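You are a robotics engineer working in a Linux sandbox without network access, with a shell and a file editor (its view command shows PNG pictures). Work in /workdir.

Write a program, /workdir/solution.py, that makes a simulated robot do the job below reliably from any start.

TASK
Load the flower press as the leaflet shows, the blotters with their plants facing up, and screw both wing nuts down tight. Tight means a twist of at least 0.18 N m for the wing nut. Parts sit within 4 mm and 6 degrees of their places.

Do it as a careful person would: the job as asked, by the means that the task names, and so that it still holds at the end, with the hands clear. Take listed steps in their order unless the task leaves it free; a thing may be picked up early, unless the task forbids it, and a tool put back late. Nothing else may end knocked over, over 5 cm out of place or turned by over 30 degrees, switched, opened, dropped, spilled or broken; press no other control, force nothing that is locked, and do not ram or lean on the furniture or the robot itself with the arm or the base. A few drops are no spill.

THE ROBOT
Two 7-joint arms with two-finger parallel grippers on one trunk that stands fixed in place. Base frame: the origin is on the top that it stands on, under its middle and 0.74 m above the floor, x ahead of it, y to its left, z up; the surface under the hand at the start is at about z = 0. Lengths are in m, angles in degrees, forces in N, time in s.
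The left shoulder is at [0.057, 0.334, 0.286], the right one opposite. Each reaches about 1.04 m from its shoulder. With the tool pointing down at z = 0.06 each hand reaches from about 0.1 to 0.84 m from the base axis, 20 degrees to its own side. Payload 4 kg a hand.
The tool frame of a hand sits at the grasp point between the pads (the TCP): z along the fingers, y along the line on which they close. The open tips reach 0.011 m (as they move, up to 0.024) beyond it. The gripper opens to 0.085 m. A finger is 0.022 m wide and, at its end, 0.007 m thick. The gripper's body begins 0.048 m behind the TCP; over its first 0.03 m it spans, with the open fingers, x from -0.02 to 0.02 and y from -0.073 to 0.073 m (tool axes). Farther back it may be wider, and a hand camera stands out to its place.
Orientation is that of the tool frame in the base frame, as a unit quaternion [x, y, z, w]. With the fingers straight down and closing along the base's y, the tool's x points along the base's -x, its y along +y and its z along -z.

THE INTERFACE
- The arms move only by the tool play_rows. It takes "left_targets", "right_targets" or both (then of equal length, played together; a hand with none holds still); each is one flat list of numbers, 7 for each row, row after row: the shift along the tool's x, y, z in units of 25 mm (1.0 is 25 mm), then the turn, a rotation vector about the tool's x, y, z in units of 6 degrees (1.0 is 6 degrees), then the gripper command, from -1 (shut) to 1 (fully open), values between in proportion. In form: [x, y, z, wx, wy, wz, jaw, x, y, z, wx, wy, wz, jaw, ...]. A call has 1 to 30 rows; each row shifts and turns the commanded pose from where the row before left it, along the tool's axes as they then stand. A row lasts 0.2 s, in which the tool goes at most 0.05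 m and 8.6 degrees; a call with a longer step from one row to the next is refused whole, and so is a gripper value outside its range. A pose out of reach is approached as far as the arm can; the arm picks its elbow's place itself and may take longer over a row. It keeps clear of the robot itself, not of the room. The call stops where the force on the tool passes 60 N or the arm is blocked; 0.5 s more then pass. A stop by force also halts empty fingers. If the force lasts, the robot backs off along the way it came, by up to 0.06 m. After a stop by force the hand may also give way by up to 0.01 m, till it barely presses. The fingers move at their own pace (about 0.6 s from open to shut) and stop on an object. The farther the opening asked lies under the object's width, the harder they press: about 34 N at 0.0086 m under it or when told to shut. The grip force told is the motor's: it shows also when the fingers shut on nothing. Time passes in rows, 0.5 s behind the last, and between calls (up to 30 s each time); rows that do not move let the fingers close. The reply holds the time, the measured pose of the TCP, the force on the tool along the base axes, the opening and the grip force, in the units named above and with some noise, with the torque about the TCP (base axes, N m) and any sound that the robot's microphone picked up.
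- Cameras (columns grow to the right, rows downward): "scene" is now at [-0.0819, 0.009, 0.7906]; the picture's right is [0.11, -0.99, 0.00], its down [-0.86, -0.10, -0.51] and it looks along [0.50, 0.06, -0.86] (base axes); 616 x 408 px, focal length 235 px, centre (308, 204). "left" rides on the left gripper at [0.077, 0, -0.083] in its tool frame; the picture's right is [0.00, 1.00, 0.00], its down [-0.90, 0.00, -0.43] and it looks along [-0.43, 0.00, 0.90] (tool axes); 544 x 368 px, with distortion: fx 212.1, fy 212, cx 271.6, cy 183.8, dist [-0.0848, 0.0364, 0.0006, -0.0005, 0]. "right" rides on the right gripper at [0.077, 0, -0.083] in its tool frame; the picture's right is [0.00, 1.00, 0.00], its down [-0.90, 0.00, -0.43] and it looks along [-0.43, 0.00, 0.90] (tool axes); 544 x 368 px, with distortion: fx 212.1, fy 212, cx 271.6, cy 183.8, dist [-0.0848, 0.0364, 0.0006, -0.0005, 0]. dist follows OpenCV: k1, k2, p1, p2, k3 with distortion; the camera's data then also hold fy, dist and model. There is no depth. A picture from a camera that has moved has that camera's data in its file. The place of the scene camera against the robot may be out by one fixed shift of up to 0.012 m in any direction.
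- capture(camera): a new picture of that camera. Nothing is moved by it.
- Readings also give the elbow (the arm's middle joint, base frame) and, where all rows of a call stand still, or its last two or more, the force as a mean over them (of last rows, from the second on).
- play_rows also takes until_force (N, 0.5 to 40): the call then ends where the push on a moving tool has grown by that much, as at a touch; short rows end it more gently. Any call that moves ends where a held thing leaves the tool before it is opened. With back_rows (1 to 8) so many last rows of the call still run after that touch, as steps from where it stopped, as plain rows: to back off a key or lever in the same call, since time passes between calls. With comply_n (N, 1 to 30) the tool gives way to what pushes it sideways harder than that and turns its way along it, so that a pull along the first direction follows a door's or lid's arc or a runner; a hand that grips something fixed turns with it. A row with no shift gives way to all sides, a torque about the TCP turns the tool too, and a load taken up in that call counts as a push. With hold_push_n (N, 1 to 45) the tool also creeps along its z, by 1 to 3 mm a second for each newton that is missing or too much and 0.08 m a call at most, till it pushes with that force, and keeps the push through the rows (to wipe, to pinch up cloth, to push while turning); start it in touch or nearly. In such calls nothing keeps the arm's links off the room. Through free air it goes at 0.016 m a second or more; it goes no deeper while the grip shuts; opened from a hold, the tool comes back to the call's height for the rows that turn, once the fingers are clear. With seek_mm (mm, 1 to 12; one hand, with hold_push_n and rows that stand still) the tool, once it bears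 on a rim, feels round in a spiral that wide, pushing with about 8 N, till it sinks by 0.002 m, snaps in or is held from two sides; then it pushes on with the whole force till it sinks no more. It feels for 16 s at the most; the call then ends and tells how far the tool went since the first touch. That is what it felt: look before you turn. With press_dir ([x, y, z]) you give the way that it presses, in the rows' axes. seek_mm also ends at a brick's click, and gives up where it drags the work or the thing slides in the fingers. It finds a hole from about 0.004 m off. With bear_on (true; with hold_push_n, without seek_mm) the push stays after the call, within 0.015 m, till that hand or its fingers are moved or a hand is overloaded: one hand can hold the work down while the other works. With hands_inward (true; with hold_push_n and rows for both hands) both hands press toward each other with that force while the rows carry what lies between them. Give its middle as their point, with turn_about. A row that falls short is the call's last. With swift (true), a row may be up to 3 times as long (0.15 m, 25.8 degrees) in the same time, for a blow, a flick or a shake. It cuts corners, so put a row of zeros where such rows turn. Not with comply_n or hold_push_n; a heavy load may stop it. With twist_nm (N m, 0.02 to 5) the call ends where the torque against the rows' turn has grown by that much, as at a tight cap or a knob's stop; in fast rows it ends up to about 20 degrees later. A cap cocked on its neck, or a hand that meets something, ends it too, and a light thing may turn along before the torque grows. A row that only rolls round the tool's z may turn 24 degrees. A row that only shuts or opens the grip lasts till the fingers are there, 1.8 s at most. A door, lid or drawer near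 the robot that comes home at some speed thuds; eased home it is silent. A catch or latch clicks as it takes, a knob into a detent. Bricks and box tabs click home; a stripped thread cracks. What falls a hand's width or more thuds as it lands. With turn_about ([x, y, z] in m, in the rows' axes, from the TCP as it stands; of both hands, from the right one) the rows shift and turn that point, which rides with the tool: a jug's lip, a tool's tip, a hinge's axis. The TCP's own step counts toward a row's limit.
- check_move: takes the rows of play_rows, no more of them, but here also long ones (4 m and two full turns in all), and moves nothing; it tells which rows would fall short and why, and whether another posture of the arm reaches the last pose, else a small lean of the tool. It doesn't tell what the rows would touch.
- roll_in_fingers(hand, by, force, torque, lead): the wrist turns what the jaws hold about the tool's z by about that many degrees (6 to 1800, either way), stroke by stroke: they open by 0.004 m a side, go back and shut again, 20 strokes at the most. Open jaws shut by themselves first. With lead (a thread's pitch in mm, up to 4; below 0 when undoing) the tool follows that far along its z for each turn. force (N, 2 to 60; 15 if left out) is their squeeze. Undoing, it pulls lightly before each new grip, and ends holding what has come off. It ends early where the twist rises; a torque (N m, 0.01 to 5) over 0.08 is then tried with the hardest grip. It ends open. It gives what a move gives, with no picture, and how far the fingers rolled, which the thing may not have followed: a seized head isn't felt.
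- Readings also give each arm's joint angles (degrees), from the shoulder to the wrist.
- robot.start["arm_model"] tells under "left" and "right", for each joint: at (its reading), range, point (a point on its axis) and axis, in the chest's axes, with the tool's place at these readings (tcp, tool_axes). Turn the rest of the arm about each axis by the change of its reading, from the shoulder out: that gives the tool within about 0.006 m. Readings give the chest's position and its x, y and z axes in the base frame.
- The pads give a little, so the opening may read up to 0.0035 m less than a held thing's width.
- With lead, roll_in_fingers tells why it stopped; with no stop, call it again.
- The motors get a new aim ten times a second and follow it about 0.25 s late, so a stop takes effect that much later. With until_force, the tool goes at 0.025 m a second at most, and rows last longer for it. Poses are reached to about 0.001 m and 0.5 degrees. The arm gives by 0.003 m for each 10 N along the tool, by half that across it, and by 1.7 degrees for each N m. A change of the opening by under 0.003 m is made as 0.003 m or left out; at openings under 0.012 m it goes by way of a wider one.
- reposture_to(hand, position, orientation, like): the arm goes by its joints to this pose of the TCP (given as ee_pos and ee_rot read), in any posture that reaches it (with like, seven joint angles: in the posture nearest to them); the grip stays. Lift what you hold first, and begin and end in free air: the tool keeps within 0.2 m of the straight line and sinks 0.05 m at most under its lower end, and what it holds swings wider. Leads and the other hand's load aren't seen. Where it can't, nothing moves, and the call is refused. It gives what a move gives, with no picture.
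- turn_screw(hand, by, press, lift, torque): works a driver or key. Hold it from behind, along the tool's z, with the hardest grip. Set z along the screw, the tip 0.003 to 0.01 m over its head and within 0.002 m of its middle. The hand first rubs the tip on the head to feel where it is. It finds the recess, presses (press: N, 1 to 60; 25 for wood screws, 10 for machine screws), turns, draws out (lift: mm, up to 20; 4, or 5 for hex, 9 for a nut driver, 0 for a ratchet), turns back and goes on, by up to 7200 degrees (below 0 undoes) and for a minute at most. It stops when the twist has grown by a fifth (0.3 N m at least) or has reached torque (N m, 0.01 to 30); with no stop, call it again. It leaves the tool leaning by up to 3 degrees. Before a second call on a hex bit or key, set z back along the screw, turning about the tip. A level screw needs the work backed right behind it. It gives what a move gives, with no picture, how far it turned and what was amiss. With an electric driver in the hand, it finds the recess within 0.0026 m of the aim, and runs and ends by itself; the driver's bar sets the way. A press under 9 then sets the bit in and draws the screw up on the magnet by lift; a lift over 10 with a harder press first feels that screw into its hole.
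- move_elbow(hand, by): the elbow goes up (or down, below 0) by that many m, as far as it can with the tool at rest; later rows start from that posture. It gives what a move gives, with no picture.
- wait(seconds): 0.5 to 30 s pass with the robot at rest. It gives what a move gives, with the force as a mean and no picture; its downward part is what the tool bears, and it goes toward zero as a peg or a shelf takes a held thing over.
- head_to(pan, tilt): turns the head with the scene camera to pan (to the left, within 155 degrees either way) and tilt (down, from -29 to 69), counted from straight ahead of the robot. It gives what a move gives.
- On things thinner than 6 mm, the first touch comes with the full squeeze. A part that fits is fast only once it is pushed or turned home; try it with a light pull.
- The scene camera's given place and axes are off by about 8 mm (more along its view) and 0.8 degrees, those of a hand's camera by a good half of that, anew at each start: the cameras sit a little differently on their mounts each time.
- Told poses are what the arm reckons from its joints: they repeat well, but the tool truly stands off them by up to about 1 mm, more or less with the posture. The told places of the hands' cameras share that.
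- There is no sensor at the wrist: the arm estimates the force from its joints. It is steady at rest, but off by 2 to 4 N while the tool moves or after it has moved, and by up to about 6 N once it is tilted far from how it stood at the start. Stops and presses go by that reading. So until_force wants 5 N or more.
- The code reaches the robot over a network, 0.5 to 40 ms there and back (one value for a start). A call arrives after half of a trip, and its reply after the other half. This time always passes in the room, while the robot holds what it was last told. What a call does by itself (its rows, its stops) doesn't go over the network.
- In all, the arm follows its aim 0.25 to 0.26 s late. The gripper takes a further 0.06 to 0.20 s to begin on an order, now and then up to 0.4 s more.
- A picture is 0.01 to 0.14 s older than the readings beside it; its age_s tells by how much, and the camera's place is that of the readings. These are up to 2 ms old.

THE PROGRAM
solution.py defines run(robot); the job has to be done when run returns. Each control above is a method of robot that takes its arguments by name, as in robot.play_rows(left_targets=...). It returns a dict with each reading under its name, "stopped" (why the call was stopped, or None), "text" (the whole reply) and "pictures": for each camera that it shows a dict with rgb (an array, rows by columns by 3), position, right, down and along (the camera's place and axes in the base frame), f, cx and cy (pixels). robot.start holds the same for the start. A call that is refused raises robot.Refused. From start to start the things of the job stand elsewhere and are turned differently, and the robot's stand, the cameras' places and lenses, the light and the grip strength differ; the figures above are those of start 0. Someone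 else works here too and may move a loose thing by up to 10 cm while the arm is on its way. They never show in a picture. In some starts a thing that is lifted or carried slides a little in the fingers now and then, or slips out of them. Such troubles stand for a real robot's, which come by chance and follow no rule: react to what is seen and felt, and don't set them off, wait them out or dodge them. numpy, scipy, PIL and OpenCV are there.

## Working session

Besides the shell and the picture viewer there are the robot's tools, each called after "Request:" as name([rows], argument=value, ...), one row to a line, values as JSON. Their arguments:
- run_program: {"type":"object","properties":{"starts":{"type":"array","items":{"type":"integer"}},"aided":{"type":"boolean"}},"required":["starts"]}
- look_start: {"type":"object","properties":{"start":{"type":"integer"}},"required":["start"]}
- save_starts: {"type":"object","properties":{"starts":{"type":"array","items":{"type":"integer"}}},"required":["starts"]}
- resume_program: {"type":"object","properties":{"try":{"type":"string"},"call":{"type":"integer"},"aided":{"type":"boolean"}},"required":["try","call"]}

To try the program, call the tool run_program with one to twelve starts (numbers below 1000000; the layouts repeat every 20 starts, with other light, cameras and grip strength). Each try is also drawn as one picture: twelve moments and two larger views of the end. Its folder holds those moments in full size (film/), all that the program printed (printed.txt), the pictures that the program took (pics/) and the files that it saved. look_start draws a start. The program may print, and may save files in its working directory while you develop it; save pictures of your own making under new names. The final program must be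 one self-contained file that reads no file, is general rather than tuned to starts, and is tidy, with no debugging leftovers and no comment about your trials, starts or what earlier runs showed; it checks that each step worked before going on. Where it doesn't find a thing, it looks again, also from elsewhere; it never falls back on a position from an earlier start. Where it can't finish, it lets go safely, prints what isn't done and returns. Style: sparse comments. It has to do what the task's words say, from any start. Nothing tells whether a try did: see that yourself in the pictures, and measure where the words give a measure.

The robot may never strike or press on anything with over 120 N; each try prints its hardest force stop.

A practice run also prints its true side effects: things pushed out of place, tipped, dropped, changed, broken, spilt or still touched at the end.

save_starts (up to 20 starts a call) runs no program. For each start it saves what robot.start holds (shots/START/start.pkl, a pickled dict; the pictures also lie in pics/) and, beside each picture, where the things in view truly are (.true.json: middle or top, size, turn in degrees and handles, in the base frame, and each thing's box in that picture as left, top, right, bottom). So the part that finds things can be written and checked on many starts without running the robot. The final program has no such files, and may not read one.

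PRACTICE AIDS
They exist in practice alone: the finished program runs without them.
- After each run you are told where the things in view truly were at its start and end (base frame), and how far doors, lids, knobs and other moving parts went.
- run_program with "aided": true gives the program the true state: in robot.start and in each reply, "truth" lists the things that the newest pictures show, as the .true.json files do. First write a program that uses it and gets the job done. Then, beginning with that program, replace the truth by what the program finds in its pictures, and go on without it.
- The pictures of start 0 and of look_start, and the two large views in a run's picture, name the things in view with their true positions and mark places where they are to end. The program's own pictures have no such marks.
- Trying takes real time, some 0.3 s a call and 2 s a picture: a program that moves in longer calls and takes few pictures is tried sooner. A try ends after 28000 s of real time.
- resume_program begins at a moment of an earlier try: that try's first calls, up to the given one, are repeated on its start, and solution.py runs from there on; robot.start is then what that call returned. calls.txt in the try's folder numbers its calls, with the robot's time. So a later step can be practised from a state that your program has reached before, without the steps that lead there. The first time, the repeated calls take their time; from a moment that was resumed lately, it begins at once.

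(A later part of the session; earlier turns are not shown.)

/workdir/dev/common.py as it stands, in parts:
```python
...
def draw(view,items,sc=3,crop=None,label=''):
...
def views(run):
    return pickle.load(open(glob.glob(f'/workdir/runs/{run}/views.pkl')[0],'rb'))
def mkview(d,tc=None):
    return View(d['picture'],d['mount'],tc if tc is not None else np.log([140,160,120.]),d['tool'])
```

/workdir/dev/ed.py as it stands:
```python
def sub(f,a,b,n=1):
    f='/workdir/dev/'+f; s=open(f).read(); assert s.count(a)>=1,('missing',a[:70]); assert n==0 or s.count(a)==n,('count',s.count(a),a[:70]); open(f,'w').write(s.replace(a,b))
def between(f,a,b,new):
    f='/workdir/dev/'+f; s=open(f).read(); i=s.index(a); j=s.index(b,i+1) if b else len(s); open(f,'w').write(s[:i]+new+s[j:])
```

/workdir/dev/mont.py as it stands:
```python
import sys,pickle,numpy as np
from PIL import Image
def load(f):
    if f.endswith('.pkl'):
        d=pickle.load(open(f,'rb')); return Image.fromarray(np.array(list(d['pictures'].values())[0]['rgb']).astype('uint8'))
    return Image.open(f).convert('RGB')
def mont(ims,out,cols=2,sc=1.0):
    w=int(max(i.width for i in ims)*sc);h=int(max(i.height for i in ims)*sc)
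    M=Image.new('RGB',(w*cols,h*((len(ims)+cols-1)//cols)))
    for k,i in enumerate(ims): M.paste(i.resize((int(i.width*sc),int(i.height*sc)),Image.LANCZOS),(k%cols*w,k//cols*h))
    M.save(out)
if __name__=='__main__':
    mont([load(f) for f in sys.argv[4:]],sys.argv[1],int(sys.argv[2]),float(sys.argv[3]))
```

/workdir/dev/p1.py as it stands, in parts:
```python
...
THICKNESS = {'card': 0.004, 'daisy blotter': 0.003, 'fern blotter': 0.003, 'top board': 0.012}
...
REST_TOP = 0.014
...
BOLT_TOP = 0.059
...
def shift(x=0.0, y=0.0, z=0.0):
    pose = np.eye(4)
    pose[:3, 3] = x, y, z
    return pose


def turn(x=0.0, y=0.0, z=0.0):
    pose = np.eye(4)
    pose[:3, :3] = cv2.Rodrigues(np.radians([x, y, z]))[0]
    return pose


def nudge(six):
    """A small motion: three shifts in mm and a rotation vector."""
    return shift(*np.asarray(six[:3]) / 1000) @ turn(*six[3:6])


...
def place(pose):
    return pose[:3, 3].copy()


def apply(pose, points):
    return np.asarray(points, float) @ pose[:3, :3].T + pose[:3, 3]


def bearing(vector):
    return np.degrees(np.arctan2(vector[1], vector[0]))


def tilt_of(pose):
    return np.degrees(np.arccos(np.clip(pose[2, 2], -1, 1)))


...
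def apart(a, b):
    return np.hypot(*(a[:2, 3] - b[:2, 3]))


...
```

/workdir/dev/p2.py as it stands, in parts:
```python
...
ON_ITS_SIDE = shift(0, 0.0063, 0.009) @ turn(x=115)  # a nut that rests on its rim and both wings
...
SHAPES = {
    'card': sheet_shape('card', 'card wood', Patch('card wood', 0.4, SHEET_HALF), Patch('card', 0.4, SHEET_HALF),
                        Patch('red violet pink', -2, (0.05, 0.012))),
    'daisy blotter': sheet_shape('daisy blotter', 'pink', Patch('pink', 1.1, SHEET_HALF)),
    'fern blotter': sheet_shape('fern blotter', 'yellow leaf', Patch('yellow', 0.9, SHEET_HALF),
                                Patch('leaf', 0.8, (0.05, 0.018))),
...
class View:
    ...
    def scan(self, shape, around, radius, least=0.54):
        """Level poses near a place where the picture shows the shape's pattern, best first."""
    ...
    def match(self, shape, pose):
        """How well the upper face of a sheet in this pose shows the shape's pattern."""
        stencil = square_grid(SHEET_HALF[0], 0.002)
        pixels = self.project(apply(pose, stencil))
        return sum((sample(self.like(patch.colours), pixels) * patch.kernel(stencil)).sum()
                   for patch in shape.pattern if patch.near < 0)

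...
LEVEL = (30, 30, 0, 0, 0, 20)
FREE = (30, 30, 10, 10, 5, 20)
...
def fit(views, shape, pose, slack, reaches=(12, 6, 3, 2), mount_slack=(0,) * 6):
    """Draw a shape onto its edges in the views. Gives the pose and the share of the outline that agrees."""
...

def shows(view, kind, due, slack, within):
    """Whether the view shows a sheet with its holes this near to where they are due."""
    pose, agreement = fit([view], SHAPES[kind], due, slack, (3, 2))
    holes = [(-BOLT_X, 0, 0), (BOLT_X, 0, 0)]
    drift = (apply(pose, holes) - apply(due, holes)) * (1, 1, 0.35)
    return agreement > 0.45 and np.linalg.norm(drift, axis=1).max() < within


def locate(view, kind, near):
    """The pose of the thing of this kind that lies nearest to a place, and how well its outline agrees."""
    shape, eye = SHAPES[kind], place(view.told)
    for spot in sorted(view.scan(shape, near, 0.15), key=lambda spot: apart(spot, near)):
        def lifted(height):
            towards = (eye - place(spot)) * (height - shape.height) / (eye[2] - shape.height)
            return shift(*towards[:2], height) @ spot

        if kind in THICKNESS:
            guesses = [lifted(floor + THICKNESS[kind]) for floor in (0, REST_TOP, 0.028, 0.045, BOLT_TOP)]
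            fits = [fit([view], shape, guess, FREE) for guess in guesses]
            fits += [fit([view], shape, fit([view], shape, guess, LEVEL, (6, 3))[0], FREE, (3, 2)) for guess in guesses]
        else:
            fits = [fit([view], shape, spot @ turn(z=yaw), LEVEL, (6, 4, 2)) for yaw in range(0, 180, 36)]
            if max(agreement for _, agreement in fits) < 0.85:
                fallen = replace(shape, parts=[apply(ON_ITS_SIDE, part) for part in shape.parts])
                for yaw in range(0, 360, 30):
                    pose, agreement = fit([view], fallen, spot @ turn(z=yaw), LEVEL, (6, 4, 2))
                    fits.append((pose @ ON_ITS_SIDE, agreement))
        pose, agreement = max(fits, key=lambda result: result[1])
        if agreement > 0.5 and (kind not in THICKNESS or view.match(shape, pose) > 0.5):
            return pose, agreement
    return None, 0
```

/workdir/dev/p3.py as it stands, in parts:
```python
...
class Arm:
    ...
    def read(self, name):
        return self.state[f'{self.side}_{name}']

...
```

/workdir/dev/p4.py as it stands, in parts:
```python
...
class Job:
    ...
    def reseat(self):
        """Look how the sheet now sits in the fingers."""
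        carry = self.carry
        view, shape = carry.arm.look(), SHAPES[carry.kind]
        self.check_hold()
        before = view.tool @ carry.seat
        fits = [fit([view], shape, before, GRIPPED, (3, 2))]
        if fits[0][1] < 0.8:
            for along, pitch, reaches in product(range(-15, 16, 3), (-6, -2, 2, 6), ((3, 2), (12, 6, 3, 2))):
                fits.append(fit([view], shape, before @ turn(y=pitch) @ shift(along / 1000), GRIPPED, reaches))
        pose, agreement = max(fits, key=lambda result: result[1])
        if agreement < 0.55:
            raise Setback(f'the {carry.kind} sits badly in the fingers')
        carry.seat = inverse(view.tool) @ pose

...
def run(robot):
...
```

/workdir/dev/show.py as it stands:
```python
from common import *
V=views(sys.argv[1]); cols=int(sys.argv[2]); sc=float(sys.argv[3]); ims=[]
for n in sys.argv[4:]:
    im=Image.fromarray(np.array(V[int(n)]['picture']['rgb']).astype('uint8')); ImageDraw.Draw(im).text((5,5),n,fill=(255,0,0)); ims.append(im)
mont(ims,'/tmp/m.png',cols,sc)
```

Request:
run_program(starts=[14,15,16,17], aided=true)

```text
start 14: the program ran to its end; ended at 2840 s after 2883 calls; force stops 0; side effects: none; picture: runs/021_start14/film.png
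truly, at the start (base frame, m): corrugated card middle [0.585, 0.502, 0.016], turned -111.0 degrees; daisy blotter middle [0.306, 0.109, 0.016], turned -129.0 degrees; corrugated card middle [0.375, 0.052, 0.016], turned -129.0 degrees; fern blotter middle [0.669, 0.47, 0.016], turned -111.0 degrees; corrugated card middle [0.236, 0.166, 0.016], turned -129.0 degrees; press top board middle [0.389, 0.538, 0.006], turned 81.0 degrees; wing nut middle [0.347, 0.336, 0.009], turned -78.0 degrees; wing nut middle [0.55, 0.142, 0.009], turned 139.0 degrees; sheet rest middle [0.306, 0.109, 0.007], turned -129.0 degrees; six-sided mold tube middle [0.187, -0.018, 0.038], turned -143.0 degrees; round mold tube middle [0.233, -0.12, 0.038], turned -135.0 degrees; flower press leaflet middle [0.645, 0.019, 0.133], turned -136.0 degrees; square mold tube middle [0.134, -0.085, 0.038], turned -123.0 degrees; press bottom board middle [0.523, 0.269, 0.032], turned -135.0 degrees; sheet rest middle [0.669, 0.47, 0.007], turned -111.0 degrees
truly, at the end (base frame, m): corrugated card middle [0.585, 0.502, 0.016], turned -111.0 degrees; daisy blotter middle [0.554, 0.239, 0.018], turned 45.0 degrees; corrugated card middle [0.522, 0.27, 0.023], turned -135.0 degrees; fern blotter middle [0.669, 0.47, 0.016], turned -111.0 degrees; corrugated card middle [0.236, 0.166, 0.016], turned -129.0 degrees; press top board middle [0.389, 0.538, 0.006], turned 81.0 degrees; wing nut middle [0.347, 0.336, 0.009], turned -78.0 degrees; wing nut middle [0.555, 0.138, 0.009], turned 139.0 degrees; candle mold leaflet middle [0.204, -0.423, 0.133], turned -135.0 degrees; wick pin middle [-0.067, -0.421, 0.052], turned -135.0 degrees
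Setback: the move was stopped
Setback: the move was stopped
Setback: the daisy blotter slipped out of the fingers
Setback: no daisy blotter is to be seen within reach
Setback: no daisy blotter is to be seen within reach
Setback: no daisy blotter is to be seen within reach
Setback: no daisy blotter is to be seen within reach
Not done: lay the daisy blotter (layer 2); lay the card (layer 3); lay the fern blotter (layer 4); lay the card (layer 5); lay the top board (layer 6); screw down the first wing nut; screw down the second wing nut
t 2840.2 calls 2883 pics 459

start 15: the program ran to its end; ended at 878 s after 811 calls; force stops 0; side effects: none; picture: runs/021_start15/film.png
truly, at the start (base frame, m): corrugated card middle [0.264, 0.697, 0.016], turned -101.0 degrees; daisy blotter middle [0.205, 0.168, 0.016], turned -92.0 degrees; corrugated card middle [0.295, 0.164, 0.016], turned -92.0 degrees; fern blotter middle [0.352, 0.68, 0.016], turned -101.0 degrees; corrugated card middle [0.115, 0.171, 0.016], turned -92.0 degrees; press top board middle [0.441, 0.662, 0.02], turned -101.0 degrees; wing nut middle [0.377, 0.439, 0.009], turned -83.0 degrees; wing nut middle [0.407, 0.374, 0.009], turned -100.0 degrees; round mold tube middle [0.35, -0.07, 0.038], turned -90.0 degrees; six-sided mold tube middle [0.245, -0.03, 0.038], turned -98.0 degrees; square mold tube middle [0.255, -0.115, 0.038], turned -78.0 degrees; sheet rest middle [0.352, 0.68, 0.007], turned -101.0 degrees; sheet rest middle [0.205, 0.168, 0.007], turned -92.0 degrees; flower press leaflet middle [0.54, 0.34, 0.133], turned -88.0 degrees; press bottom board middle [0.28, 0.41, 0.032], turned -90.0 degrees; candle mold leaflet middle [0.544, -0.305, 0.133], turned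 -90.0 degrees
truly, at the end (base frame, m): corrugated card middle [0.259, 0.687, 0.021], turned -102.0 degrees; daisy blotter middle [0.28, 0.409, 0.023], turned 91.0 degrees; corrugated card middle [0.281, 0.409, 0.019], turned 91.0 degrees; fern blotter middle [0.337, 0.644, 0.016], turned -91.0 degrees; corrugated card middle [0.265, 0.716, 0.013], turned -101.0 degrees; press top board middle [0.427, 0.644, 0.02], turned -90.0 degrees; wing nut middle [0.377, 0.439, 0.009], turned -83.0 degrees; wing nut middle [0.407, 0.374, 0.009], turned -100.0 degrees; sheet rest middle [0.337, 0.644, 0.007], turned -91.0 degrees; wick pin middle [0.35, -0.495, 0.052], turned -90.0 degrees
Setback: the move was stopped
Setback: the move was stopped
Setback: the move was stopped
Setback: the card slipped out of the fingers
Setback: the card sits badly in the fingers
Setback: the card sits badly in the fingers
Setback: the card sits badly in the fingers
Setback: the card does not go onto the bolts
Not done: lay the card (layer 3); lay the fern blotter (layer 4); lay the card (layer 5); lay the top board (layer 6); screw down the first wing nut; screw down the second wing nut
t 878.1 calls 811 pics 91

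start 16: the program ran to its end; ended at 1087 s after 1062 calls; force stops 0; side effects: none; picture: runs/021_start16/film.png
truly, at the start (base frame, m): corrugated card middle [0.586, 0.51, 0.016], turned -117.0 degrees; daisy blotter middle [0.333, 0.09, 0.016], turned -129.0 degrees; corrugated card middle [0.403, 0.033, 0.016], turned -129.0 degrees; fern blotter middle [0.666, 0.469, 0.016], turned -117.0 degrees; corrugated card middle [0.263, 0.146, 0.016], turned -129.0 degrees; press top board middle [0.548, 0.626, 0.006], turned -140.0 degrees; wing nut middle [0.387, 0.313, 0.009], turned -163.0 degrees; wing nut middle [0.507, 0.121, 0.009], turned 67.0 degrees; sheet rest middle [0.333, 0.09, 0.007], turned -129.0 degrees; six-sided mold tube middle [0.187, -0.018, 0.038], turned -143.0 degrees; round mold tube middle [0.233, -0.12, 0.038], turned -135.0 degrees; square mold tube middle [0.134, -0.085, 0.038], turned -123.0 degrees; sheet rest middle [0.666, 0.469, 0.007], turned -117.0 degrees; flower press leaflet middle [0.703, 0.099, 0.133], turned -134.0 degrees; press bottom board middle [0.523, 0.269, 0.032], turned -135.0 degrees
truly, at the end (base frame, m): corrugated card middle [0.522, 0.268, 0.026], turned -135.0 degrees; corrugated card middle [0.522, 0.269, 0.033], turned 45.0 degrees; press top board middle [0.523, 0.268, 0.041], turned -136.0 degrees; wing nut middle [0.473, 0.219, 0.062], turned 165.0 degrees; wing nut middle [0.573, 0.318, 0.062], turned 164.0 degrees; candle mold leaflet middle [0.204, -0.423, 0.133], turned -135.0 degrees; wick pin middle [-0.067, -0.421, 0.052], turned -135.0 degrees
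Setback: the move was stopped
Setback: the move was stopped
Setback: the move was stopped
Setback: the move was stopped
Setback: the move was stopped
Setback: the move was stopped
Setback: the move was stopped
Setback: the move was stopped
The press is loaded and both wing nuts are tight.
t 1086.7 calls 1062 pics 136

start 17: the program ran to its end; ended at 1126 s after 862 calls; force stops 0; side effects: none; picture: runs/021_start17/film.png
truly, at the start (base frame, m): corrugated card middle [0.198, 0.298, 0.016], turned -98.0 degrees; daisy blotter middle [0.303, -0.248, 0.016], turned -75.0 degrees; corrugated card middle [0.39, -0.225, 0.016], turned -75.0 degrees; fern blotter middle [0.287, 0.286, 0.016], turned -98.0 degrees; corrugated card middle [0.216, -0.271, 0.016], turned -75.0 degrees; press top board middle [0.376, 0.273, 0.02], turned -98.0 degrees; wing nut middle [0.43, 0.073, 0.009], turned -93.0 degrees; sheet rest middle [0.303, -0.248, 0.007], turned -75.0 degrees; round mold tube middle [0.4, -0.47, 0.038], turned -90.0 degrees; flower press leaflet middle [0.588, -0.034, 0.133], turned -87.0 degrees; six-sided mold tube middle [0.295, -0.43, 0.038], turned -98.0 degrees; press bottom board middle [0.33, 0.01, 0.032], turned -90.0 degrees; square mold tube middle [0.305, -0.515, 0.038], turned -78.0 degrees; sheet rest middle [0.287, 0.286, 0.007], turned -98.0 degrees
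truly, at the end (base frame, m): corrugated card middle [0.198, 0.298, 0.016], turned -98.0 degrees; daisy blotter middle [0.34, 0.008, 0.046], turned -90.0 degrees; corrugated card middle [0.33, 0.01, 0.019], turned -90.0 degrees; fern blotter middle [0.287, 0.286, 0.016], turned -98.0 degrees; corrugated card middle [0.215, -0.271, 0.016], turned -75.0 degrees; press top board middle [0.376, 0.273, 0.02], turned -98.0 degrees; wing nut middle [0.43, 0.073, 0.009], turned -93.0 degrees; wing nut middle [0.212, 0.089, 0.009], turned -173.0 degrees; ark mast middle [0.1, 0.625, 0.068], turned -90.0 degrees; mast stand middle [0.1, 0.625, 0.011], turned -90.0 degrees; cabin roof middle [0.215, 0.68, 0.027], turned -90.0 degrees; purple peg doll middle [-0.03, 0.655, 0.027], turned -180.0 degrees; blue peg doll middle [-0.03, 0.735, 0.027], turned -180.0 degrees; wooden giraffe middle [0.04, 0.868, 0.042], turned -88.0 degrees; wick bar middle [0.225, -0.725, 0.007], turned -87.0 degrees; wooden sheep middle [-0.035, 0.889, 0.02], turned -97.0 degrees
Setback: the move was stopped
Setback: the move was stopped
Setback: no daisy blotter is to be seen within reach
Setback: no daisy blotter is to be seen within reach
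Setback: no daisy blotter is to be seen within reach
Setback: no daisy blotter is to be seen within reach
Setback: no daisy blotter is to be seen within reach
Not done: lay the daisy blotter (layer 2); lay the card (layer 3); lay the fern blotter (layer 4); lay the card (layer 5); lay the top board (layer 6); screw down the first wing nut; screw down the second wing nut
t 1125.8 calls 862 pics 154
```

```bash
cd /workdir/dev; for s in 14 15 16 17; do echo == $s; ./L 021_start$s "CHAOS| look |left the tool" 110 | grep -A1 -E "CHAOS|left the" | grep -v "^--" | sed -E 's/ gap.*//; s/stopped in row.*/REAL SLIP/' | awk '/look/{print "   look",$3;next}{printf "%s",$0}'; done
```

```text
== 14
 77.8 CHAOS drop card row 8 of 13 (499.7 199.9 120.8 yaw 46.8 lean 0.3)   look 7
 210.3 CHAOS drop daisy blotter row 23 of 27 (509.6 248.2 123.7 yaw 31.1 lean 0.2)   look 21
== 15
 77.3 CHAOS drop card row 14 of 29 (325.8 302.1 118.6 yaw 2.3 lean 0.4)   look 7
 172.0 CHAOS drop daisy blotter row 2 of 29 (218.8 188.8 111.3 yaw -78.9 lean 8.3)   look 17
 268.9 CHAOS drop card row 24 of 29 (281.7 365.5 125.2 yaw 69.8 lean 15.5)   look 26
 325.0 call 275 play_rows REAL SLIP   look 32
== 16
 73.1 CHAOS drop card row 9 of 13 (508.9 214.5 122.2 yaw 46.2 lean 0.6)   look 7
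 157.4 CHAOS drop daisy blotter row 5 of 27 (375.8 111.2 112.0 yaw -94.4 lean 0.4)   look 17
 252.3 CHAOS drop card row 21 of 28 (481.7 224.1 122.4 yaw 10.0 lean 0.3)   look 27
 413.8 CHAOS drop fern blotter row 6 of 12 (588.8 335.1 117.7 yaw 52.1 lean 0.4)   look 48
 496.4 call 480 play_rows REAL SLIP   look 60
 738.2 CHAOS drop card row 7 of 12 (468.8 214.8 125.8 yaw 25.7 lean 14.8)   look 99
 823.0 CHAOS drop top board row 0 of 17 (547.9 624.7 90.8 yaw 40.4 lean 0.4)   look 109
 906.6 CHAOS drop wing nut row 1 of 5 (421.9 279.4 116.7 yaw 4.0 lean 9.3) 906.6 CHAOS drop wing nut row 3 of 8 (421.9 279.4 116.7 yaw 4.0 lean 9.3)   look 119
1011.9 CHAOS drop wing nut row 2 of 5 (490.4 57.1 109.7 yaw -105.1 lean 10.1)1011.9 CHAOS drop wing nut row 1 of 17 (490.4 57.1 109.7 yaw -105.1 lean 10.1)   look 130
== 17
 119.4 CHAOS drop card row 6 of 13 (381.0 -108.5 117.9 yaw 98.0 lean 0.3)   look 11
 205.6 CHAOS drop daisy blotter row 12 of 13 (329.9 -2.2 125.2 yaw 90.5 lean 0.4)   look 20
```

```bash
cd /workdir/dev; cat > multi.py <<'E'
from common import *
cols=int(sys.argv[1]); sc=float(sys.argv[2]); b=eval(sys.argv[3]); ims=[]; C={}
for a in sys.argv[4:]:
    if '_' in a: run=a; V=views(run); continue
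    im=Image.fromarray(np.array(V[int(a)]['picture']['rgb']).astype('uint8')).crop(b); ImageDraw.Draw(im).text((2,2),run[-2:]+':'+a,fill=(255,0,0)); ims.append(im)
mont(ims,'/tmp/m.png',cols,sc)
E
python3 multi.py 4 1.7 "(160,30,384,220)" 021_start14 7 21 021_start15 26 32 021_start16 27 48 60 119 130 99 021_start17 20 21; grep -h -B4 "left the tool" ../runs/021*/log.txt | sed -E 's/ j \[[^]]*\]//; s/ +/ /g' | cut -c1-130; ./L 021_start14 "slipped" ; ./L 021_start16 "locate wing"
```

```text
 311.6 grip 0.0510 0.0541 10.2
 313.4 grasp card True q 0.75 [ 0.57 0.41 -0. -0. 0. 0.04]
 323.9 look 31 left (280.3 481.6 130.3 yaw 89.7 lean 0.2) gap 0.0541 call 274 
 323.9 reseat [-0.82 0.57 1.16 0.16 -0.77 0.2 ] TRUE corrugated card [0.28, 0.41, 0.111] yaw -90.0 tilt 1 z [0.108, 0.114]
 325.0 call 275 play_rows stopped in row 2 (left hand): the held thing left the tool; the commanded pose is now the measured one |
--
 478.7 choose left for (455.6 167.3 14.6 yaw 166.9 tilt 24.2) grasp (383.7 176.0 32.3 yaw -13.1 lean 24.2) roll 30 give roll 60 co
 491.9 look 59 left (383.3 175.8 57.4 yaw -13.5 lean 24.3) gap 0.06 call 477 
 493.8 lower True (383.1 176.9 32.2 yaw -13.4 lean 24.3) miss [-0.79 -0.61 0.44 0.09 -0.02 0.25] F [-0.6, -0.7, 1.5]
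 495.5 grip 0.0510 0.0524 4.0
 496.4 call 480 play_rows stopped in row 3 (left hand): the held thing left the tool; the commanded pose is now the measured one |
 262.9 SETBACK in reseat the daisy blotter slipped out of the fingers
 262.9 SETBACK in lay the daisy blotter slipped out of the fingers
 884.9 locate wing nut (386.7 313.2 0.0 yaw 16.9 tilt 0.0) q 0.88 TRUE wing nut [0.387, 0.313, 0.009] yaw -163.0 tilt 0 z [0.0, 0.018]
 889.0 locate wing nut (386.5 313.0 0.0 yaw 16.6 tilt 0.0) q 0.88 TRUE wing nut [0.387, 0.313, 0.009] yaw -163.0 tilt 0 z [0.0, 0.018]
 919.9 locate wing nut (394.0 328.6 0.0 yaw 20.4 tilt 0.0) q 0.88 TRUE wing nut [0.394, 0.329, 0.009] yaw -159.0 tilt 0 z [0.0, 0.018]
 924.3 locate wing nut (394.1 328.6 0.0 yaw 20.7 tilt 0.0) q 0.90 TRUE wing nut [0.394, 0.329, 0.009] yaw -159.0 tilt 0 z [0.0, 0.018]
 963.4 locate wing nut (490.8 56.2 0.0 yaw 77.0 tilt 0.0) q 0.93 TRUE wing nut [0.491, 0.056, 0.009] yaw 75.0 tilt 0 z [0.0, 0.018]
 970.1 locate wing nut None q 0.00 
 974.9 locate wing nut (490.4 55.7 0.0 yaw 90.8 tilt 0.0) q 0.76 TRUE wing nut [0.491, 0.056, 0.009] yaw 75.0 tilt 0 z [0.0, 0.018]
 979.7 locate wing nut None q 0.00 
 984.3 locate wing nut (490.3 56.9 0.0 yaw 70.9 tilt 0.0) q 0.73 TRUE wing nut [0.491, 0.056, 0.009] yaw 75.0 tilt 0 z [0.0, 0.018]
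 989.4 locate wing nut (490.2 56.0 0.0 yaw 75.0 tilt 0.0) q 1.00 TRUE wing nut [0.491, 0.056, 0.009] yaw 75.0 tilt 0 z [0.0, 0.018]
1026.8 locate wing nut (492.6 55.3 0.0 yaw 75.9 tilt 0.0) q 0.89 TRUE wing nut [0.493, 0.056, 0.009] yaw 76.0 tilt 0 z [0.0, 0.018]
1033.8 locate wing nut None q 0.00 
1038.5 locate wing nut (492.5 55.5 0.0 yaw 69.6 tilt 0.0) q 0.71 TRUE wing nut [0.493, 0.056, 0.009] yaw 76.0 tilt 0 z [0.0, 0.018]
1043.5 locate wing nut (492.4 55.1 0.0 yaw 76.8 tilt 0.0) q 0.95 TRUE wing nut [0.493, 0.056, 0.009] yaw 76.0 tilt 0 z [0.0, 0.018]
```

View /tmp/m.png

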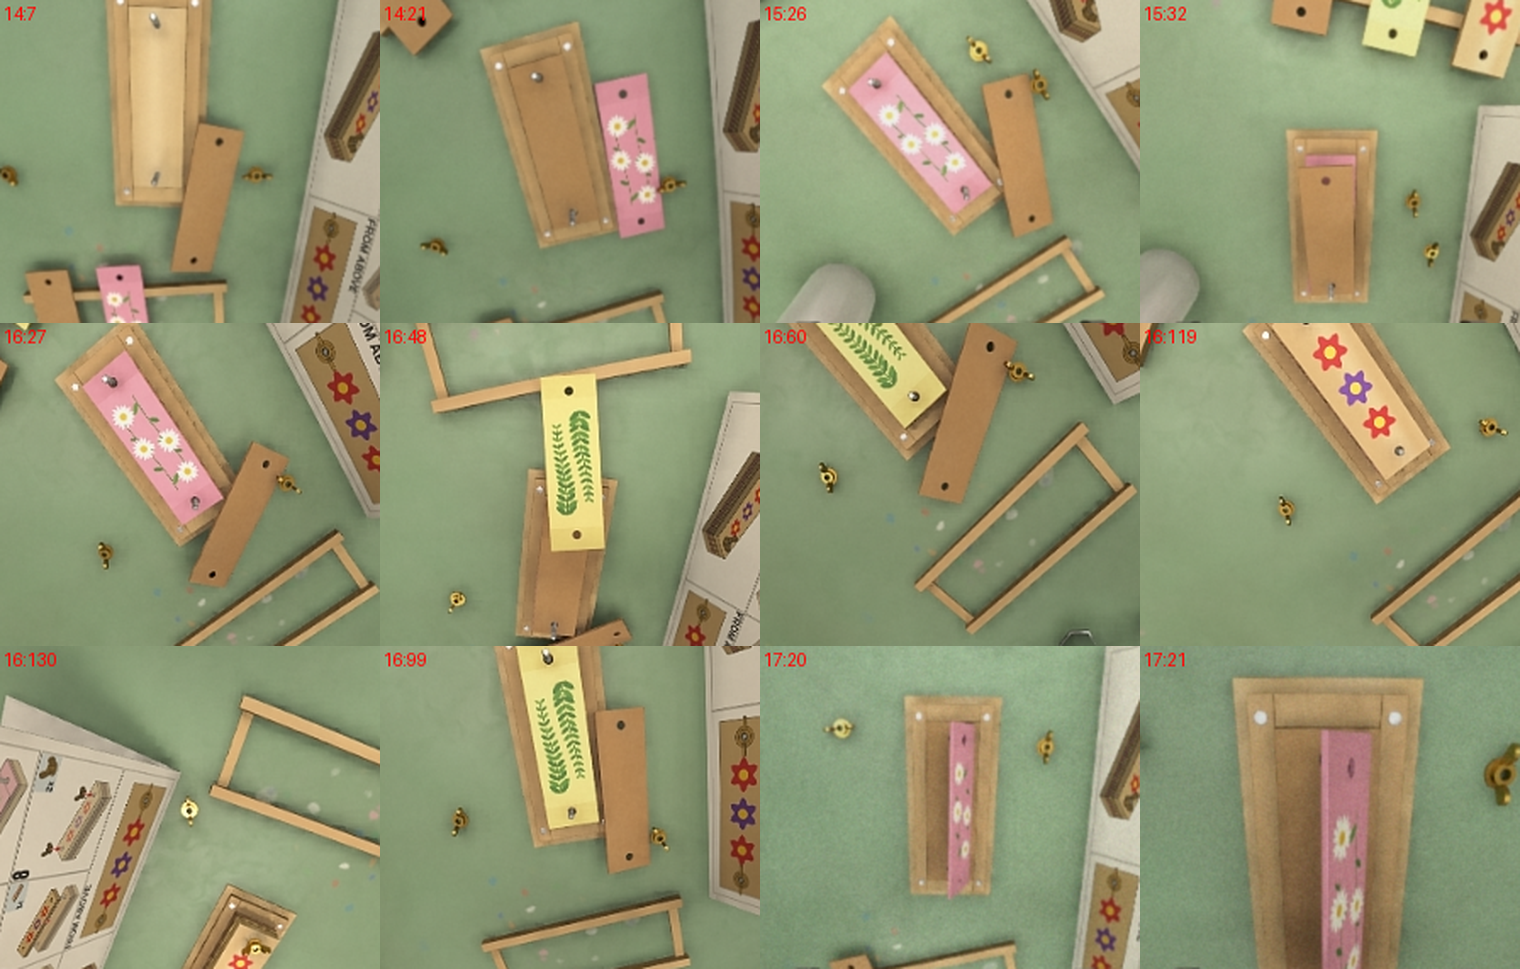

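```bash
cd /workdir/dev; ./S 021_start14 215 420 175 | grep -vE " look |call [0-9]+ play" | head -48
```

```text
 223.4 on_top daisy blotter False q 0.97 match 0.00
 223.4 choose left for (553.9 194.2 17.0 yaw 42.0 tilt 0.0) grasp (553.9 194.2 29.8 yaw 42.0 lean 0.0) roll 57 give roll 53 cost 0.0
 227.7 locate daisy blotter (554.1 190.2 6.1 yaw 43.3 tilt 5.5) q 0.99 match 0.90 TRUE daisy blotter [0.553, 0.19, 0.004] yaw 43.0 tilt 6 z [0.0, 0.008]
 227.7 choose left for (554.1 190.2 6.1 yaw 43.3 tilt 5.5) grasp (498.0 134.7 26.4 yaw 42.3 lean 20.7) roll 80 give roll 75 cost 5.3
 232.5 locate daisy blotter (553.9 190.1 5.7 yaw 43.2 tilt 5.0) q 0.99 match 0.91 TRUE daisy blotter [0.553, 0.19, 0.004] yaw 43.0 tilt 6 z [0.0, 0.008]
 232.5 choose left for (553.9 190.1 5.7 yaw 43.2 tilt 5.0) grasp (497.6 134.9 26.1 yaw 42.3 lean 20.4) roll 79 give roll 75 cost 5.3
 241.9 lower True (497.9 134.4 27.2 yaw 42.3 lean 20.5) miss [ 0.3 0.44 -1.12 0.13 0.08 0.01] F [0.2, 0.8, 4.1]
 243.6 grip 0.0510 0.0536 7.5
 245.3 grasp daisy blotter True q 1.00 [-0.05 0.17 -0. -0. -0. 0.07]
 249.6 reseat [ -3.63 -4.89 -22.49 -0.27 15.55 -3.01] TRUE daisy blotter [0.525, 0.261, 0.088] yaw 42.0 tilt 16 z [0.063, 0.113]
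 258.3 lower False (463.7 207.7 81.8 yaw 48.2 lean 35.6) miss [ 3.09 0.5 -6.41 -0.07 -0.07 0. ] F [-1.4, 0.8, 4.3]
 262.9 SETBACK in reseat the daisy blotter slipped out of the fingers
 262.9 SETBACK in lay the daisy blotter slipped out of the fingers
 262.9 BACK OFF
 265.8 grip 0.0650 0.0655 0.2
 276.7 on_top daisy blotter False q 0.39 match 0.11
 276.7 choose left for (558.8 238.9 17.0 yaw 42.0 tilt 0.0) grasp (558.8 238.9 29.8 yaw 42.0 lean 0.0) roll 52 give roll 53 cost 0.0
 280.1 locate daisy blotter (555.9 238.4 18.4 yaw 45.1 tilt 38.5) q 0.88 match 1.05 TRUE daisy blotter [0.554, 0.239, 0.018] yaw 45.0 tilt 142 z [0.0, 0.035]
 280.1 choose left for (555.9 238.4 18.4 yaw 45.1 tilt 38.5) grasp (513.4 174.1 37.5 yaw 41.6 lean 39.6) roll 72 give roll 68 cost 4.7
 284.8 locate daisy blotter (555.8 238.7 19.4 yaw 45.2 tilt 37.0) q 1.00 match 1.04 TRUE daisy blotter [0.554, 0.239, 0.018] yaw 45.0 tilt 142 z [0.0, 0.035]
 284.8 choose left for (555.8 238.7 19.4 yaw 45.2 tilt 37.0) grasp (564.9 229.7 36.2 yaw 45.2 lean 37.0) roll 65 give roll 53 cost 0.0
 288.3 locate daisy blotter (554.0 240.9 18.8 yaw 45.2 tilt 4.8) q 0.56 match 1.04 TRUE daisy blotter [0.554, 0.239, 0.018] yaw 45.0 tilt 142 z [0.0, 0.035]
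 288.3 choose left for (554.0 240.9 18.8 yaw 45.2 tilt 4.8) grasp (554.8 240.2 31.6 yaw 45.2 lean 4.8) roll 57 give roll 53 cost 0.0
 292.9 locate daisy blotter (547.7 231.3 8.1 yaw 45.2 tilt 33.0) q 0.61 match 1.05 TRUE daisy blotter [0.554, 0.239, 0.018] yaw 45.0 tilt 142 z [0.0, 0.035]
 292.9 choose left for (547.7 231.3 8.1 yaw 45.2 tilt 33.0) grasp (508.9 167.7 33.6 yaw 45.4 lean 33.0) roll 72 give roll 60 cost 4.0
 297.1 locate daisy blotter (567.9 245.7 40.6 yaw 44.4 tilt 13.5) q 0.55 match 0.71 TRUE daisy blotter [0.554, 0.239, 0.018] yaw 45.0 tilt 142 z [0.0, 0.035]
 297.1 choose left for (567.9 245.7 40.6 yaw 44.4 tilt 13.5) grasp (617.1 297.9 54.7 yaw 44.2 lean 13.5) roll 43 give roll 46 cost 4.0
 301.4 locate daisy blotter (554.5 235.9 14.8 yaw 45.2 tilt 37.3) q 0.92 match 1.05 TRUE daisy blotter [0.554, 0.239, 0.018] yaw 45.0 tilt 142 z [0.0, 0.035]
 301.4 choose left for (554.5 235.9 14.8 yaw 45.2 tilt 37.3) grasp (514.5 174.8 35.9 yaw 44.7 lean 37.3) roll 70 give roll 60 cost 4.0
 305.9 locate daisy blotter (544.5 221.0 41.5 yaw 45.2 tilt 13.2) q 0.52 match 0.75 TRUE daisy blotter [0.554, 0.239, 0.018] yaw 45.0 tilt 142 z [0.0, 0.035]
 305.9 choose left for (544.5 221.0 41.5 yaw 45.2 tilt 13.2) grasp (484.1 165.2 56.6 yaw -131.3 lean 32.6) roll -91 give roll 36 cost 6.0
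 315.1 locate daisy blotter (561.8 243.2 12.0 yaw 45.3 tilt 35.1) q 0.95 match 1.04 TRUE daisy blotter [0.554, 0.239, 0.018] yaw 45.0 tilt 142 z [0.0, 0.035]
 315.1 choose left for (561.8 243.2 12.0 yaw 45.3 tilt 35.1) grasp (600.3 260.4 35.1 yaw 45.9 lean 35.1) roll 63 give roll 49 cost 1.8
 323.9 locate daisy blotter (555.7 238.6 18.6 yaw 45.3 tilt 36.9) q 0.95 match 1.06 TRUE daisy blotter [0.554, 0.239, 0.018] yaw 45.0 tilt 142 z [0.0, 0.035]
 323.9 choose left for (555.7 238.6 18.6 yaw 45.3 tilt 36.9) grasp (514.3 178.4 36.1 yaw 45.2 lean 36.9) roll 71 give roll 60 cost 4.0
 329.1 locate daisy blotter (554.9 238.6 18.1 yaw 45.2 tilt 36.2) q 0.93 match 0.89 TRUE daisy blotter [0.554, 0.239, 0.018] yaw 45.0 tilt 142 z [0.0, 0.035]
 342.9 choose left for (588.6 238.9 17.0 yaw 42.0 tilt 0.0) grasp (588.6 238.9 29.8 yaw 42.0 lean 0.0) roll 52 give roll 53 cost 0.0
 357.1 locate daisy blotter (545.6 231.8 8.1 yaw 45.0 tilt 29.1) q 0.60 match 1.05 TRUE daisy blotter [0.554, 0.239, 0.018] yaw 45.0 tilt 142 z [0.0, 0.035]
 357.1 choose left for (545.6 231.8 8.1 yaw 45.0 tilt 29.1) grasp (504.6 170.6 33.1 yaw 45.2 lean 29.1) roll 71 give roll 60 cost 4.0
 362.1 locate daisy blotter None q 0.00 
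 366.2 locate daisy blotter (556.1 238.9 20.5 yaw 44.6 tilt 37.4) q 0.85 match 1.05 TRUE daisy blotter [0.554, 0.239, 0.018] yaw 45.0 tilt 142 z [0.0, 0.035]
 366.2 choose left for (556.1 238.9 20.5 yaw 44.6 tilt 37.4) grasp (615.3 277.2 37.2 yaw 40.6 lean 38.1) roll 59 give roll 51 cost 4.7
 370.9 locate daisy blotter (555.5 238.4 18.8 yaw 45.2 tilt 36.6) q 0.96 match 1.03 TRUE daisy blotter [0.554, 0.239, 0.018] yaw 45.0 tilt 142 z [0.0, 0.035]
 370.9 choose left for (555.5 238.4 18.8 yaw 45.2 tilt 36.6) grasp (513.8 178.4 36.1 yaw 45.1 lean 36.6) roll 71 give roll 60 cost 4.0
 375.0 locate daisy blotter (554.6 239.0 17.5 yaw 45.2 tilt 35.2) q 0.99 match 0.89 TRUE daisy blotter [0.554, 0.239, 0.018] yaw 45.0 tilt 142 z [0.0, 0.035]
 375.0 choose left for (554.6 239.0 17.5 yaw 45.2 tilt 35.2) grasp (614.5 281.1 35.6 yaw 45.2 lean 35.2) roll 60 give roll 46 cost 4.0
 379.2 locate daisy blotter (554.7 238.4 18.2 yaw 45.2 tilt 36.1) q 0.93 match 1.06 TRUE daisy blotter [0.554, 0.239, 0.018] yaw 45.0 tilt 142 z [0.0, 0.035]
 379.2 choose left for (554.7 238.4 18.2 yaw 45.2 tilt 36.1) grasp (513.1 178.3 35.9 yaw 45.2 lean 36.1) roll 71 give roll 60 cost 4.0
```

```bash
cd /workdir/dev; ./S 021_start15 326 520 185 | grep -vE "call [0-9]+ play|lay the" | sed -E 's/ gap.*call.*//' | head -36
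```

```text
 335.6 BACK OFF
 338.4 grip 0.0650 0.0653 0.0
 343.9 look 32 left (278.0 480.3 329.8 yaw 90.8 lean 0.3)
 348.0 look 33 left (279.1 408.9 130.0 yaw 90.3 lean 0.2)
 348.0 shows False q 0.38 [ 0.41 -0.79 0.1 0.26 0.28 0.94]
 348.0 on_top card False q 0.38 match 0.73
 348.0 choose left for (259.9 692.6 18.0 yaw 78.0 tilt 0.0) grasp (260.6 696.0 31.4 yaw 78.0 lean 10.0) roll 15 give roll 58 cost 0.7
 355.2 look 34 left (259.3 695.2 120.7 yaw 78.0 lean 9.8)
 355.2 locate card (264.1 697.4 18.5 yaw 78.9 tilt 0.1) q 0.98 match 0.73 TRUE card [0.264, 0.697, 0.016] yaw -101.0 tilt 0 z [0.014, 0.018]
 355.2 choose left for (264.1 697.4 18.5 yaw 78.9 tilt 0.1) grasp (264.7 700.8 31.8 yaw 78.9 lean 10.0) roll 16 give roll 58 cost 0.7
 363.3 look 35 left (265.0 701.0 56.9 yaw 78.9 lean 10.0)
 365.2 lower True (264.5 700.1 31.0 yaw 78.9 lean 10.0) miss [-0.57 -0.08 0.95 -0.15 -0.02 0.03] F [-1.7, -0.6, 0.6]
 366.9 grip 0.0510 0.0541 8.8
 368.6 grasp card True q 0.82 [-0.15 -0.22 -0. 0. 0. -0.04]
 373.8 look 36 left (280.0 412.4 127.6 yaw 90.1 lean 10.1)
 373.8 reseat [ 0.35 -0.04 -0.03 -0.04 -0.1 -0.01] TRUE card [0.28, 0.409, 0.112] yaw -90.0 tilt 0 z [0.11, 0.114]
 388.8 lower True (279.0 412.5 68.5 yaw 90.1 lean 10.4) miss [ 0.03 -0.65 -0.97 -0.04 -0.27 0.05] F [-5.3, -0.9, 7.2]
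 389.8 look 37 left (279.2 412.5 68.3 yaw 90.2 lean 10.5)
 389.8 shows False q 0.16 [ 2.1 0.6 0.03 -0.17 -0.89 -0.3 ]
 394.2 look 38 left (279.0 412.4 127.2 yaw 90.2 lean 10.6)
 394.2 reseat [ -0.86 0.03 0.75 -0.09 -11.8 0.09] TRUE card [0.279, 0.409, 0.112] yaw -90.0 tilt 11 z [0.093, 0.131]
 400.6 lower False (279.7 416.1 68.2 yaw 90.2 lean 22.2) miss [-0.52 -0. -2.34 -0.32 -0.28 -0.13] F [-2.5, -0.4, 9.6]
 404.9 look 39 left (279.2 417.0 125.5 yaw 90.3 lean 22.3)
 404.9 reseat [ -0.6 -0.03 1.05 -0.69 -10.96 -0.03] TRUE card [0.279, 0.411, 0.112] yaw -89.0 tilt 11 z [0.094, 0.131]
 413.7 lower False (279.3 418.9 67.0 yaw 90.2 lean 33.1) miss [-2.69 -0.52 -2.62 0.13 -0.23 0.02] F [-4.1, -2.7, 10.7]
 418.2 look 40 left (279.8 416.7 123.3 yaw 90.2 lean 33.0)
 418.2 reseat [ -0.77 -0.03 1.1 -0.72 -10.52 -0.07] TRUE card [0.279, 0.408, 0.113] yaw -90.0 tilt 11 z [0.095, 0.131]
 426.8 lower False (279.7 418.3 63.8 yaw 90.5 lean 43.9) miss [-2.74 -0.21 -2.08 -0. -0.45 -0.06] F [-2.2, -1.5, 11.4]
 431.1 look 41 left (278.5 421.4 119.7 yaw 90.6 lean 43.5)
 431.1 SETBACK in reseat the card sits badly in the fingers
 431.1 BACK OFF
 440.1 lower True (264.2 700.5 32.3 yaw 79.0 lean 10.2) miss [-0.29 -0.46 0.6 -0.01 -0.19 -0.07] F [-2.7, -1.8, 0.4]
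 442.0 grip 0.0650 0.0656 0.0
 447.9 look 42 left (264.7 700.5 329.3 yaw 76.9 lean 0.3)
 453.2 look 43 left (280.0 409.6 129.4 yaw 90.1 lean 0.3)
 453.2 shows False q 0.37 [ 0.73 -0.41 0.27 0.33 0.07 0.99]
```

```bash
cd /workdir/dev; ./S 021_start16 960 992 170 | grep -E "look|choose" | sed -E 's/ gap.*//'; N=$(./S 021_start16 960 992 | grep " look " | awk '{print $3}' | tr '\n' ' '); python3 show.py 021_start16 3 0.9 $N
```

```text
 963.4 look 123 left (506.5 119.4 71.9 yaw 0.1 lean 0.3)
 963.4 choose left for (490.8 56.2 0.0 yaw 77.0 tilt 0.0) grasp (490.8 56.2 27.3 yaw -103.0 lean 0.0) roll -71 give roll -14 cost 0.0
 970.1 look 124 left (490.6 56.3 72.3 yaw -103.1 lean 0.3)
 974.9 look 125 left (490.3 56.5 329.7 yaw -103.1 lean 0.3)
 974.9 choose left for (490.4 55.7 0.0 yaw 90.8 tilt 0.0) grasp (490.4 55.7 27.3 yaw -89.2 lean 0.0) roll -57 give roll -14 cost 0.0
 979.7 look 126 left (490.4 55.9 72.0 yaw -89.5 lean 0.0)
 984.3 look 127 left (490.3 55.8 330.0 yaw -89.5 lean 0.0)
 984.3 choose left for (490.3 56.9 0.0 yaw 70.9 tilt 0.0) grasp (491.0 59.0 28.8 yaw -109.1 lean 10.0) roll -83 give roll -15 cost 0.7
 989.4 look 128 left (491.1 59.3 73.3 yaw -109.0 lean 10.1)
 989.4 choose left for (490.2 56.0 0.0 yaw 75.0 tilt 0.0) grasp (490.8 58.1 28.8 yaw -105.0 lean 10.0) roll -79 give roll -15 cost 0.7
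```

View /tmp/m.png

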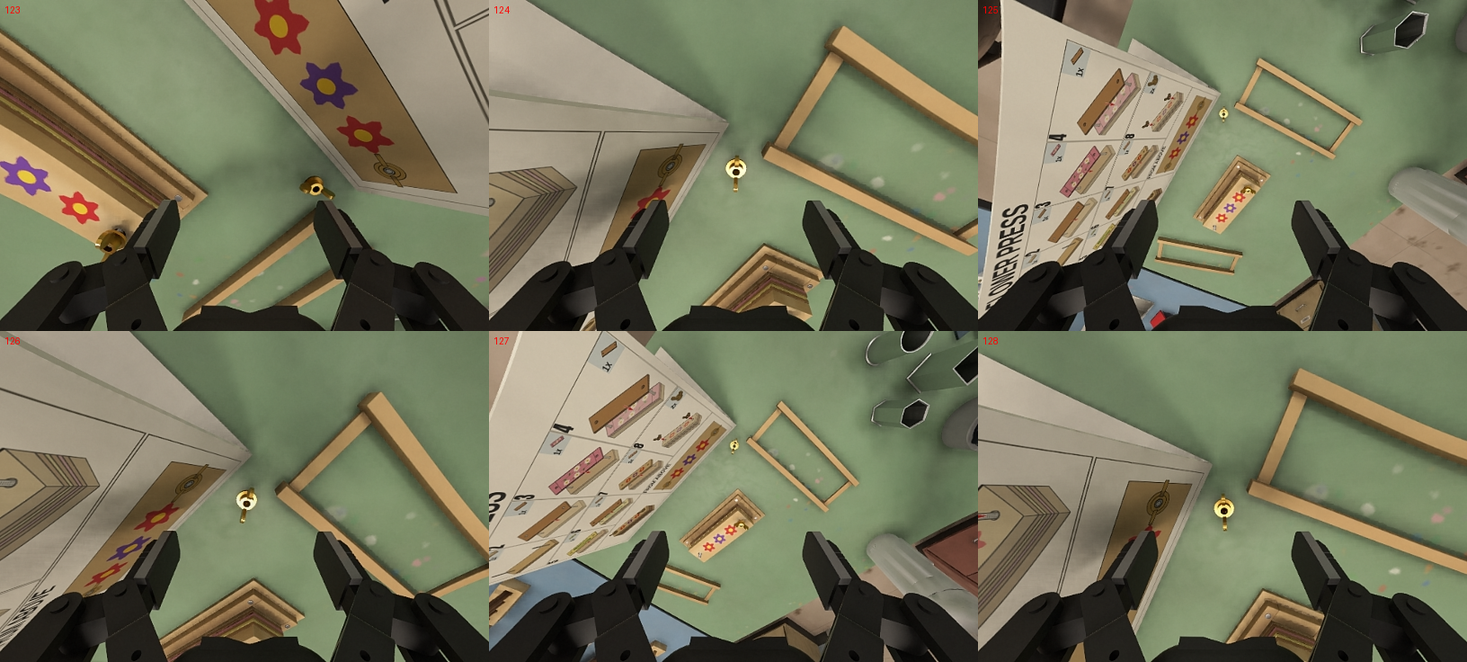

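```bash
cd /workdir/dev; python3 - <<'E'
from ed import *
between('p2.py','def locate(',None,'''def sheet_fits(view, kind, spot):
    shape, eye = SHAPES[kind], place(view.told)
    for height in np.add((0, REST_TOP, 0.028, 0.045), THICKNESS[kind]):
        towards = (eye - place(spot)) * (height - shape.height) / (eye[2] - shape.height)
        guess = shift(*towards[:2], height) @ spot
        yield fit([view], shape, guess, FREE)
        yield fit([view], shape, fit([view], shape, guess, LEVEL, (6, 3))[0], FREE, (3, 2))


def askew_fits(view, kind, near):
    """Fits by edges alone, for a sheet that leans on something or lies on its own colour."""
    plain = replace(SHAPES[kind], colours=None)
    for six in product((-16, 0, 16), (-10, 0, 10), [0], (-30, 0, 30), (-14, 0, 14), (-8, 0, 8)):
        yield fit([view], plain, near @ nudge(six), FREE, (8, 4, 3, 2))


def nut_fits(view, kind, spot):
    upright, ground = SHAPES[kind], shift(*place(spot)[:2])
    fits = [fit([view], shape, ground @ turn(z=yaw), LEVEL, (6, 4, 2))
            for shape in (upright, replace(upright, colours=None)) for yaw in range(0, 180, 36)]
    if best_of(fits)[1] < 0.85:
        fallen = replace(upright, parts=[apply(ON_ITS_SIDE, part) for part in upright.parts])
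        for yaw in range(0, 360, 30):
            pose, agreement = fit([view], fallen, ground @ turn(z=yaw), LEVEL, (6, 4, 2))
            fits.append((pose @ ON_ITS_SIDE, agreement))
    return fits


def locate(view, kind, near):
    """The pose of the thing of this kind that lies nearest to a place, and how well its outline agrees."""
    def likely(result):
        pose, agreement = result
        if kind not in THICKNESS:
            return agreement > 0.6
        lowest = apply(pose, shape.parts[0])[:, 2].min()
        return agreement > 0.5 and -0.005 < lowest < BOLT_TOP + 0.005 and view.match(shape, pose) > 0.5

    shape = SHAPES[kind]
    usual, thorough = (sheet_fits, askew_fits) if kind in THICKNESS else (nut_fits, nut_fits)
    pose, agreement = None, 0
    for spot in sorted(view.scan(shape, near, 0.15), key=lambda spot: apart(spot, near)):
        pose, agreement = best_of(filter(likely, usual(view, kind, spot)))
        if agreement:
            break
    close = agreement and apart(pose, near) < 0.06
    if agreement < 0.8 or not close:
        other = best_of(filter(likely, thorough(view, kind, pose if close else near)))
        if other[1] > (agreement if close else 0.7):
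            return other
    return pose, agreement


''')
sub('p2.py','def shows(','''def best_of(fits):
    return max(fits, key=lambda result: result[1], default=(None, 0))


def shows(''')
sub('p4.py','max(fits, key=lambda result: result[1])','best_of(fits)')
E
cat > t_ask.py <<'E'
from common import *
import time,re
ims=[]
def go(run,n,kind,near):
    global V,cur
    if run!=cur: V=views(run); cur=run
    v=mkview(V[n]); t=time.time(); p,q=locate(v,kind,near)
    print(run,n,kind,None if p is None else (six(p)[:3],round(bearing(p[:,0])),round(tilt_of(p))),'q %.2f t %.1f'%(q,time.time()-t))
    ims.append(draw(v,[(p,SHAPES[kind].parts)] if p is not None else [],1,None,f'{run[-2:]}:{n}').crop((140,0,400,300)))
cur=None
P=lambda x,y,z,a:shift(x/1e3,y/1e3,z/1e3)@turn(z=a)
go('021_start15',33,'card',P(280,410,45,90)); go('021_start15',43,'card',P(280,410,45,90)); go('021_start15',27,'card',P(280,410,45,90))
go('021_start16',124,'wing nut',P(491,56,0,77)); go('021_start16',126,'wing nut',P(491,56,0,77)); go('021_start16',123,'wing nut',P(506,119,0,0))
go('021_start16',8,'card',P(523,269,45,45))
go('021_start17',21,'daisy blotter',P(330,0,45,90))
L=open('/workdir/runs/021_start14/log.txt').read()
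for t in('288.3','297.1','305.9','362.1'):
    go('021_start14',int(re.search(t+r' +look (\d+)',L)[1]),'daisy blotter',P(555,238,17,45))
mont(ims,'/tmp/m.png',6,1)
E
python3 t_ask.py
```

```text
021_start15 33 card (array([278.6 , 408.67,  48.31]), 93, 15) q 0.76 t 5.3
021_start15 43 card (array([277.62, 409.07,  48.14]), 94, 13) q 0.81 t 7.1
021_start15 27 card (array([349.04, 322.29,  10.54]), 65, 22) q 0.64 t 4.9
021_start16 124 wing nut (array([490.16,  56.33,   0.  ]), 75, 0) q 0.90 t 0.2
021_start16 126 wing nut (array([490.19,  55.97,   0.  ]), 74, 0) q 0.86 t 0.2
021_start16 123 wing nut (array([490.8 ,  56.23,   0.  ]), 77, 0) q 0.90 t 0.4
021_start16 8 card (array([513.95, 184.55,  21.8 ]), 46, 12) q 0.53 t 5.9
021_start17 21 daisy blotter None q 0.00 t 5.4
021_start14 32 daisy blotter (array([556.02, 238.79,  19.09]), 45, 37) q 0.98 t 5.5
021_start14 34 daisy blotter (array([555.44, 238.68,  18.73]), 45, 37) q 0.93 t 5.4
021_start14 36 daisy blotter (array([555.14, 238.55,  18.23]), 45, 36) q 1.00 t 0.2
021_start14 42 daisy blotter (array([555.16, 238.64,  17.8 ]), 45, 37) q 1.00 t 5.1
```

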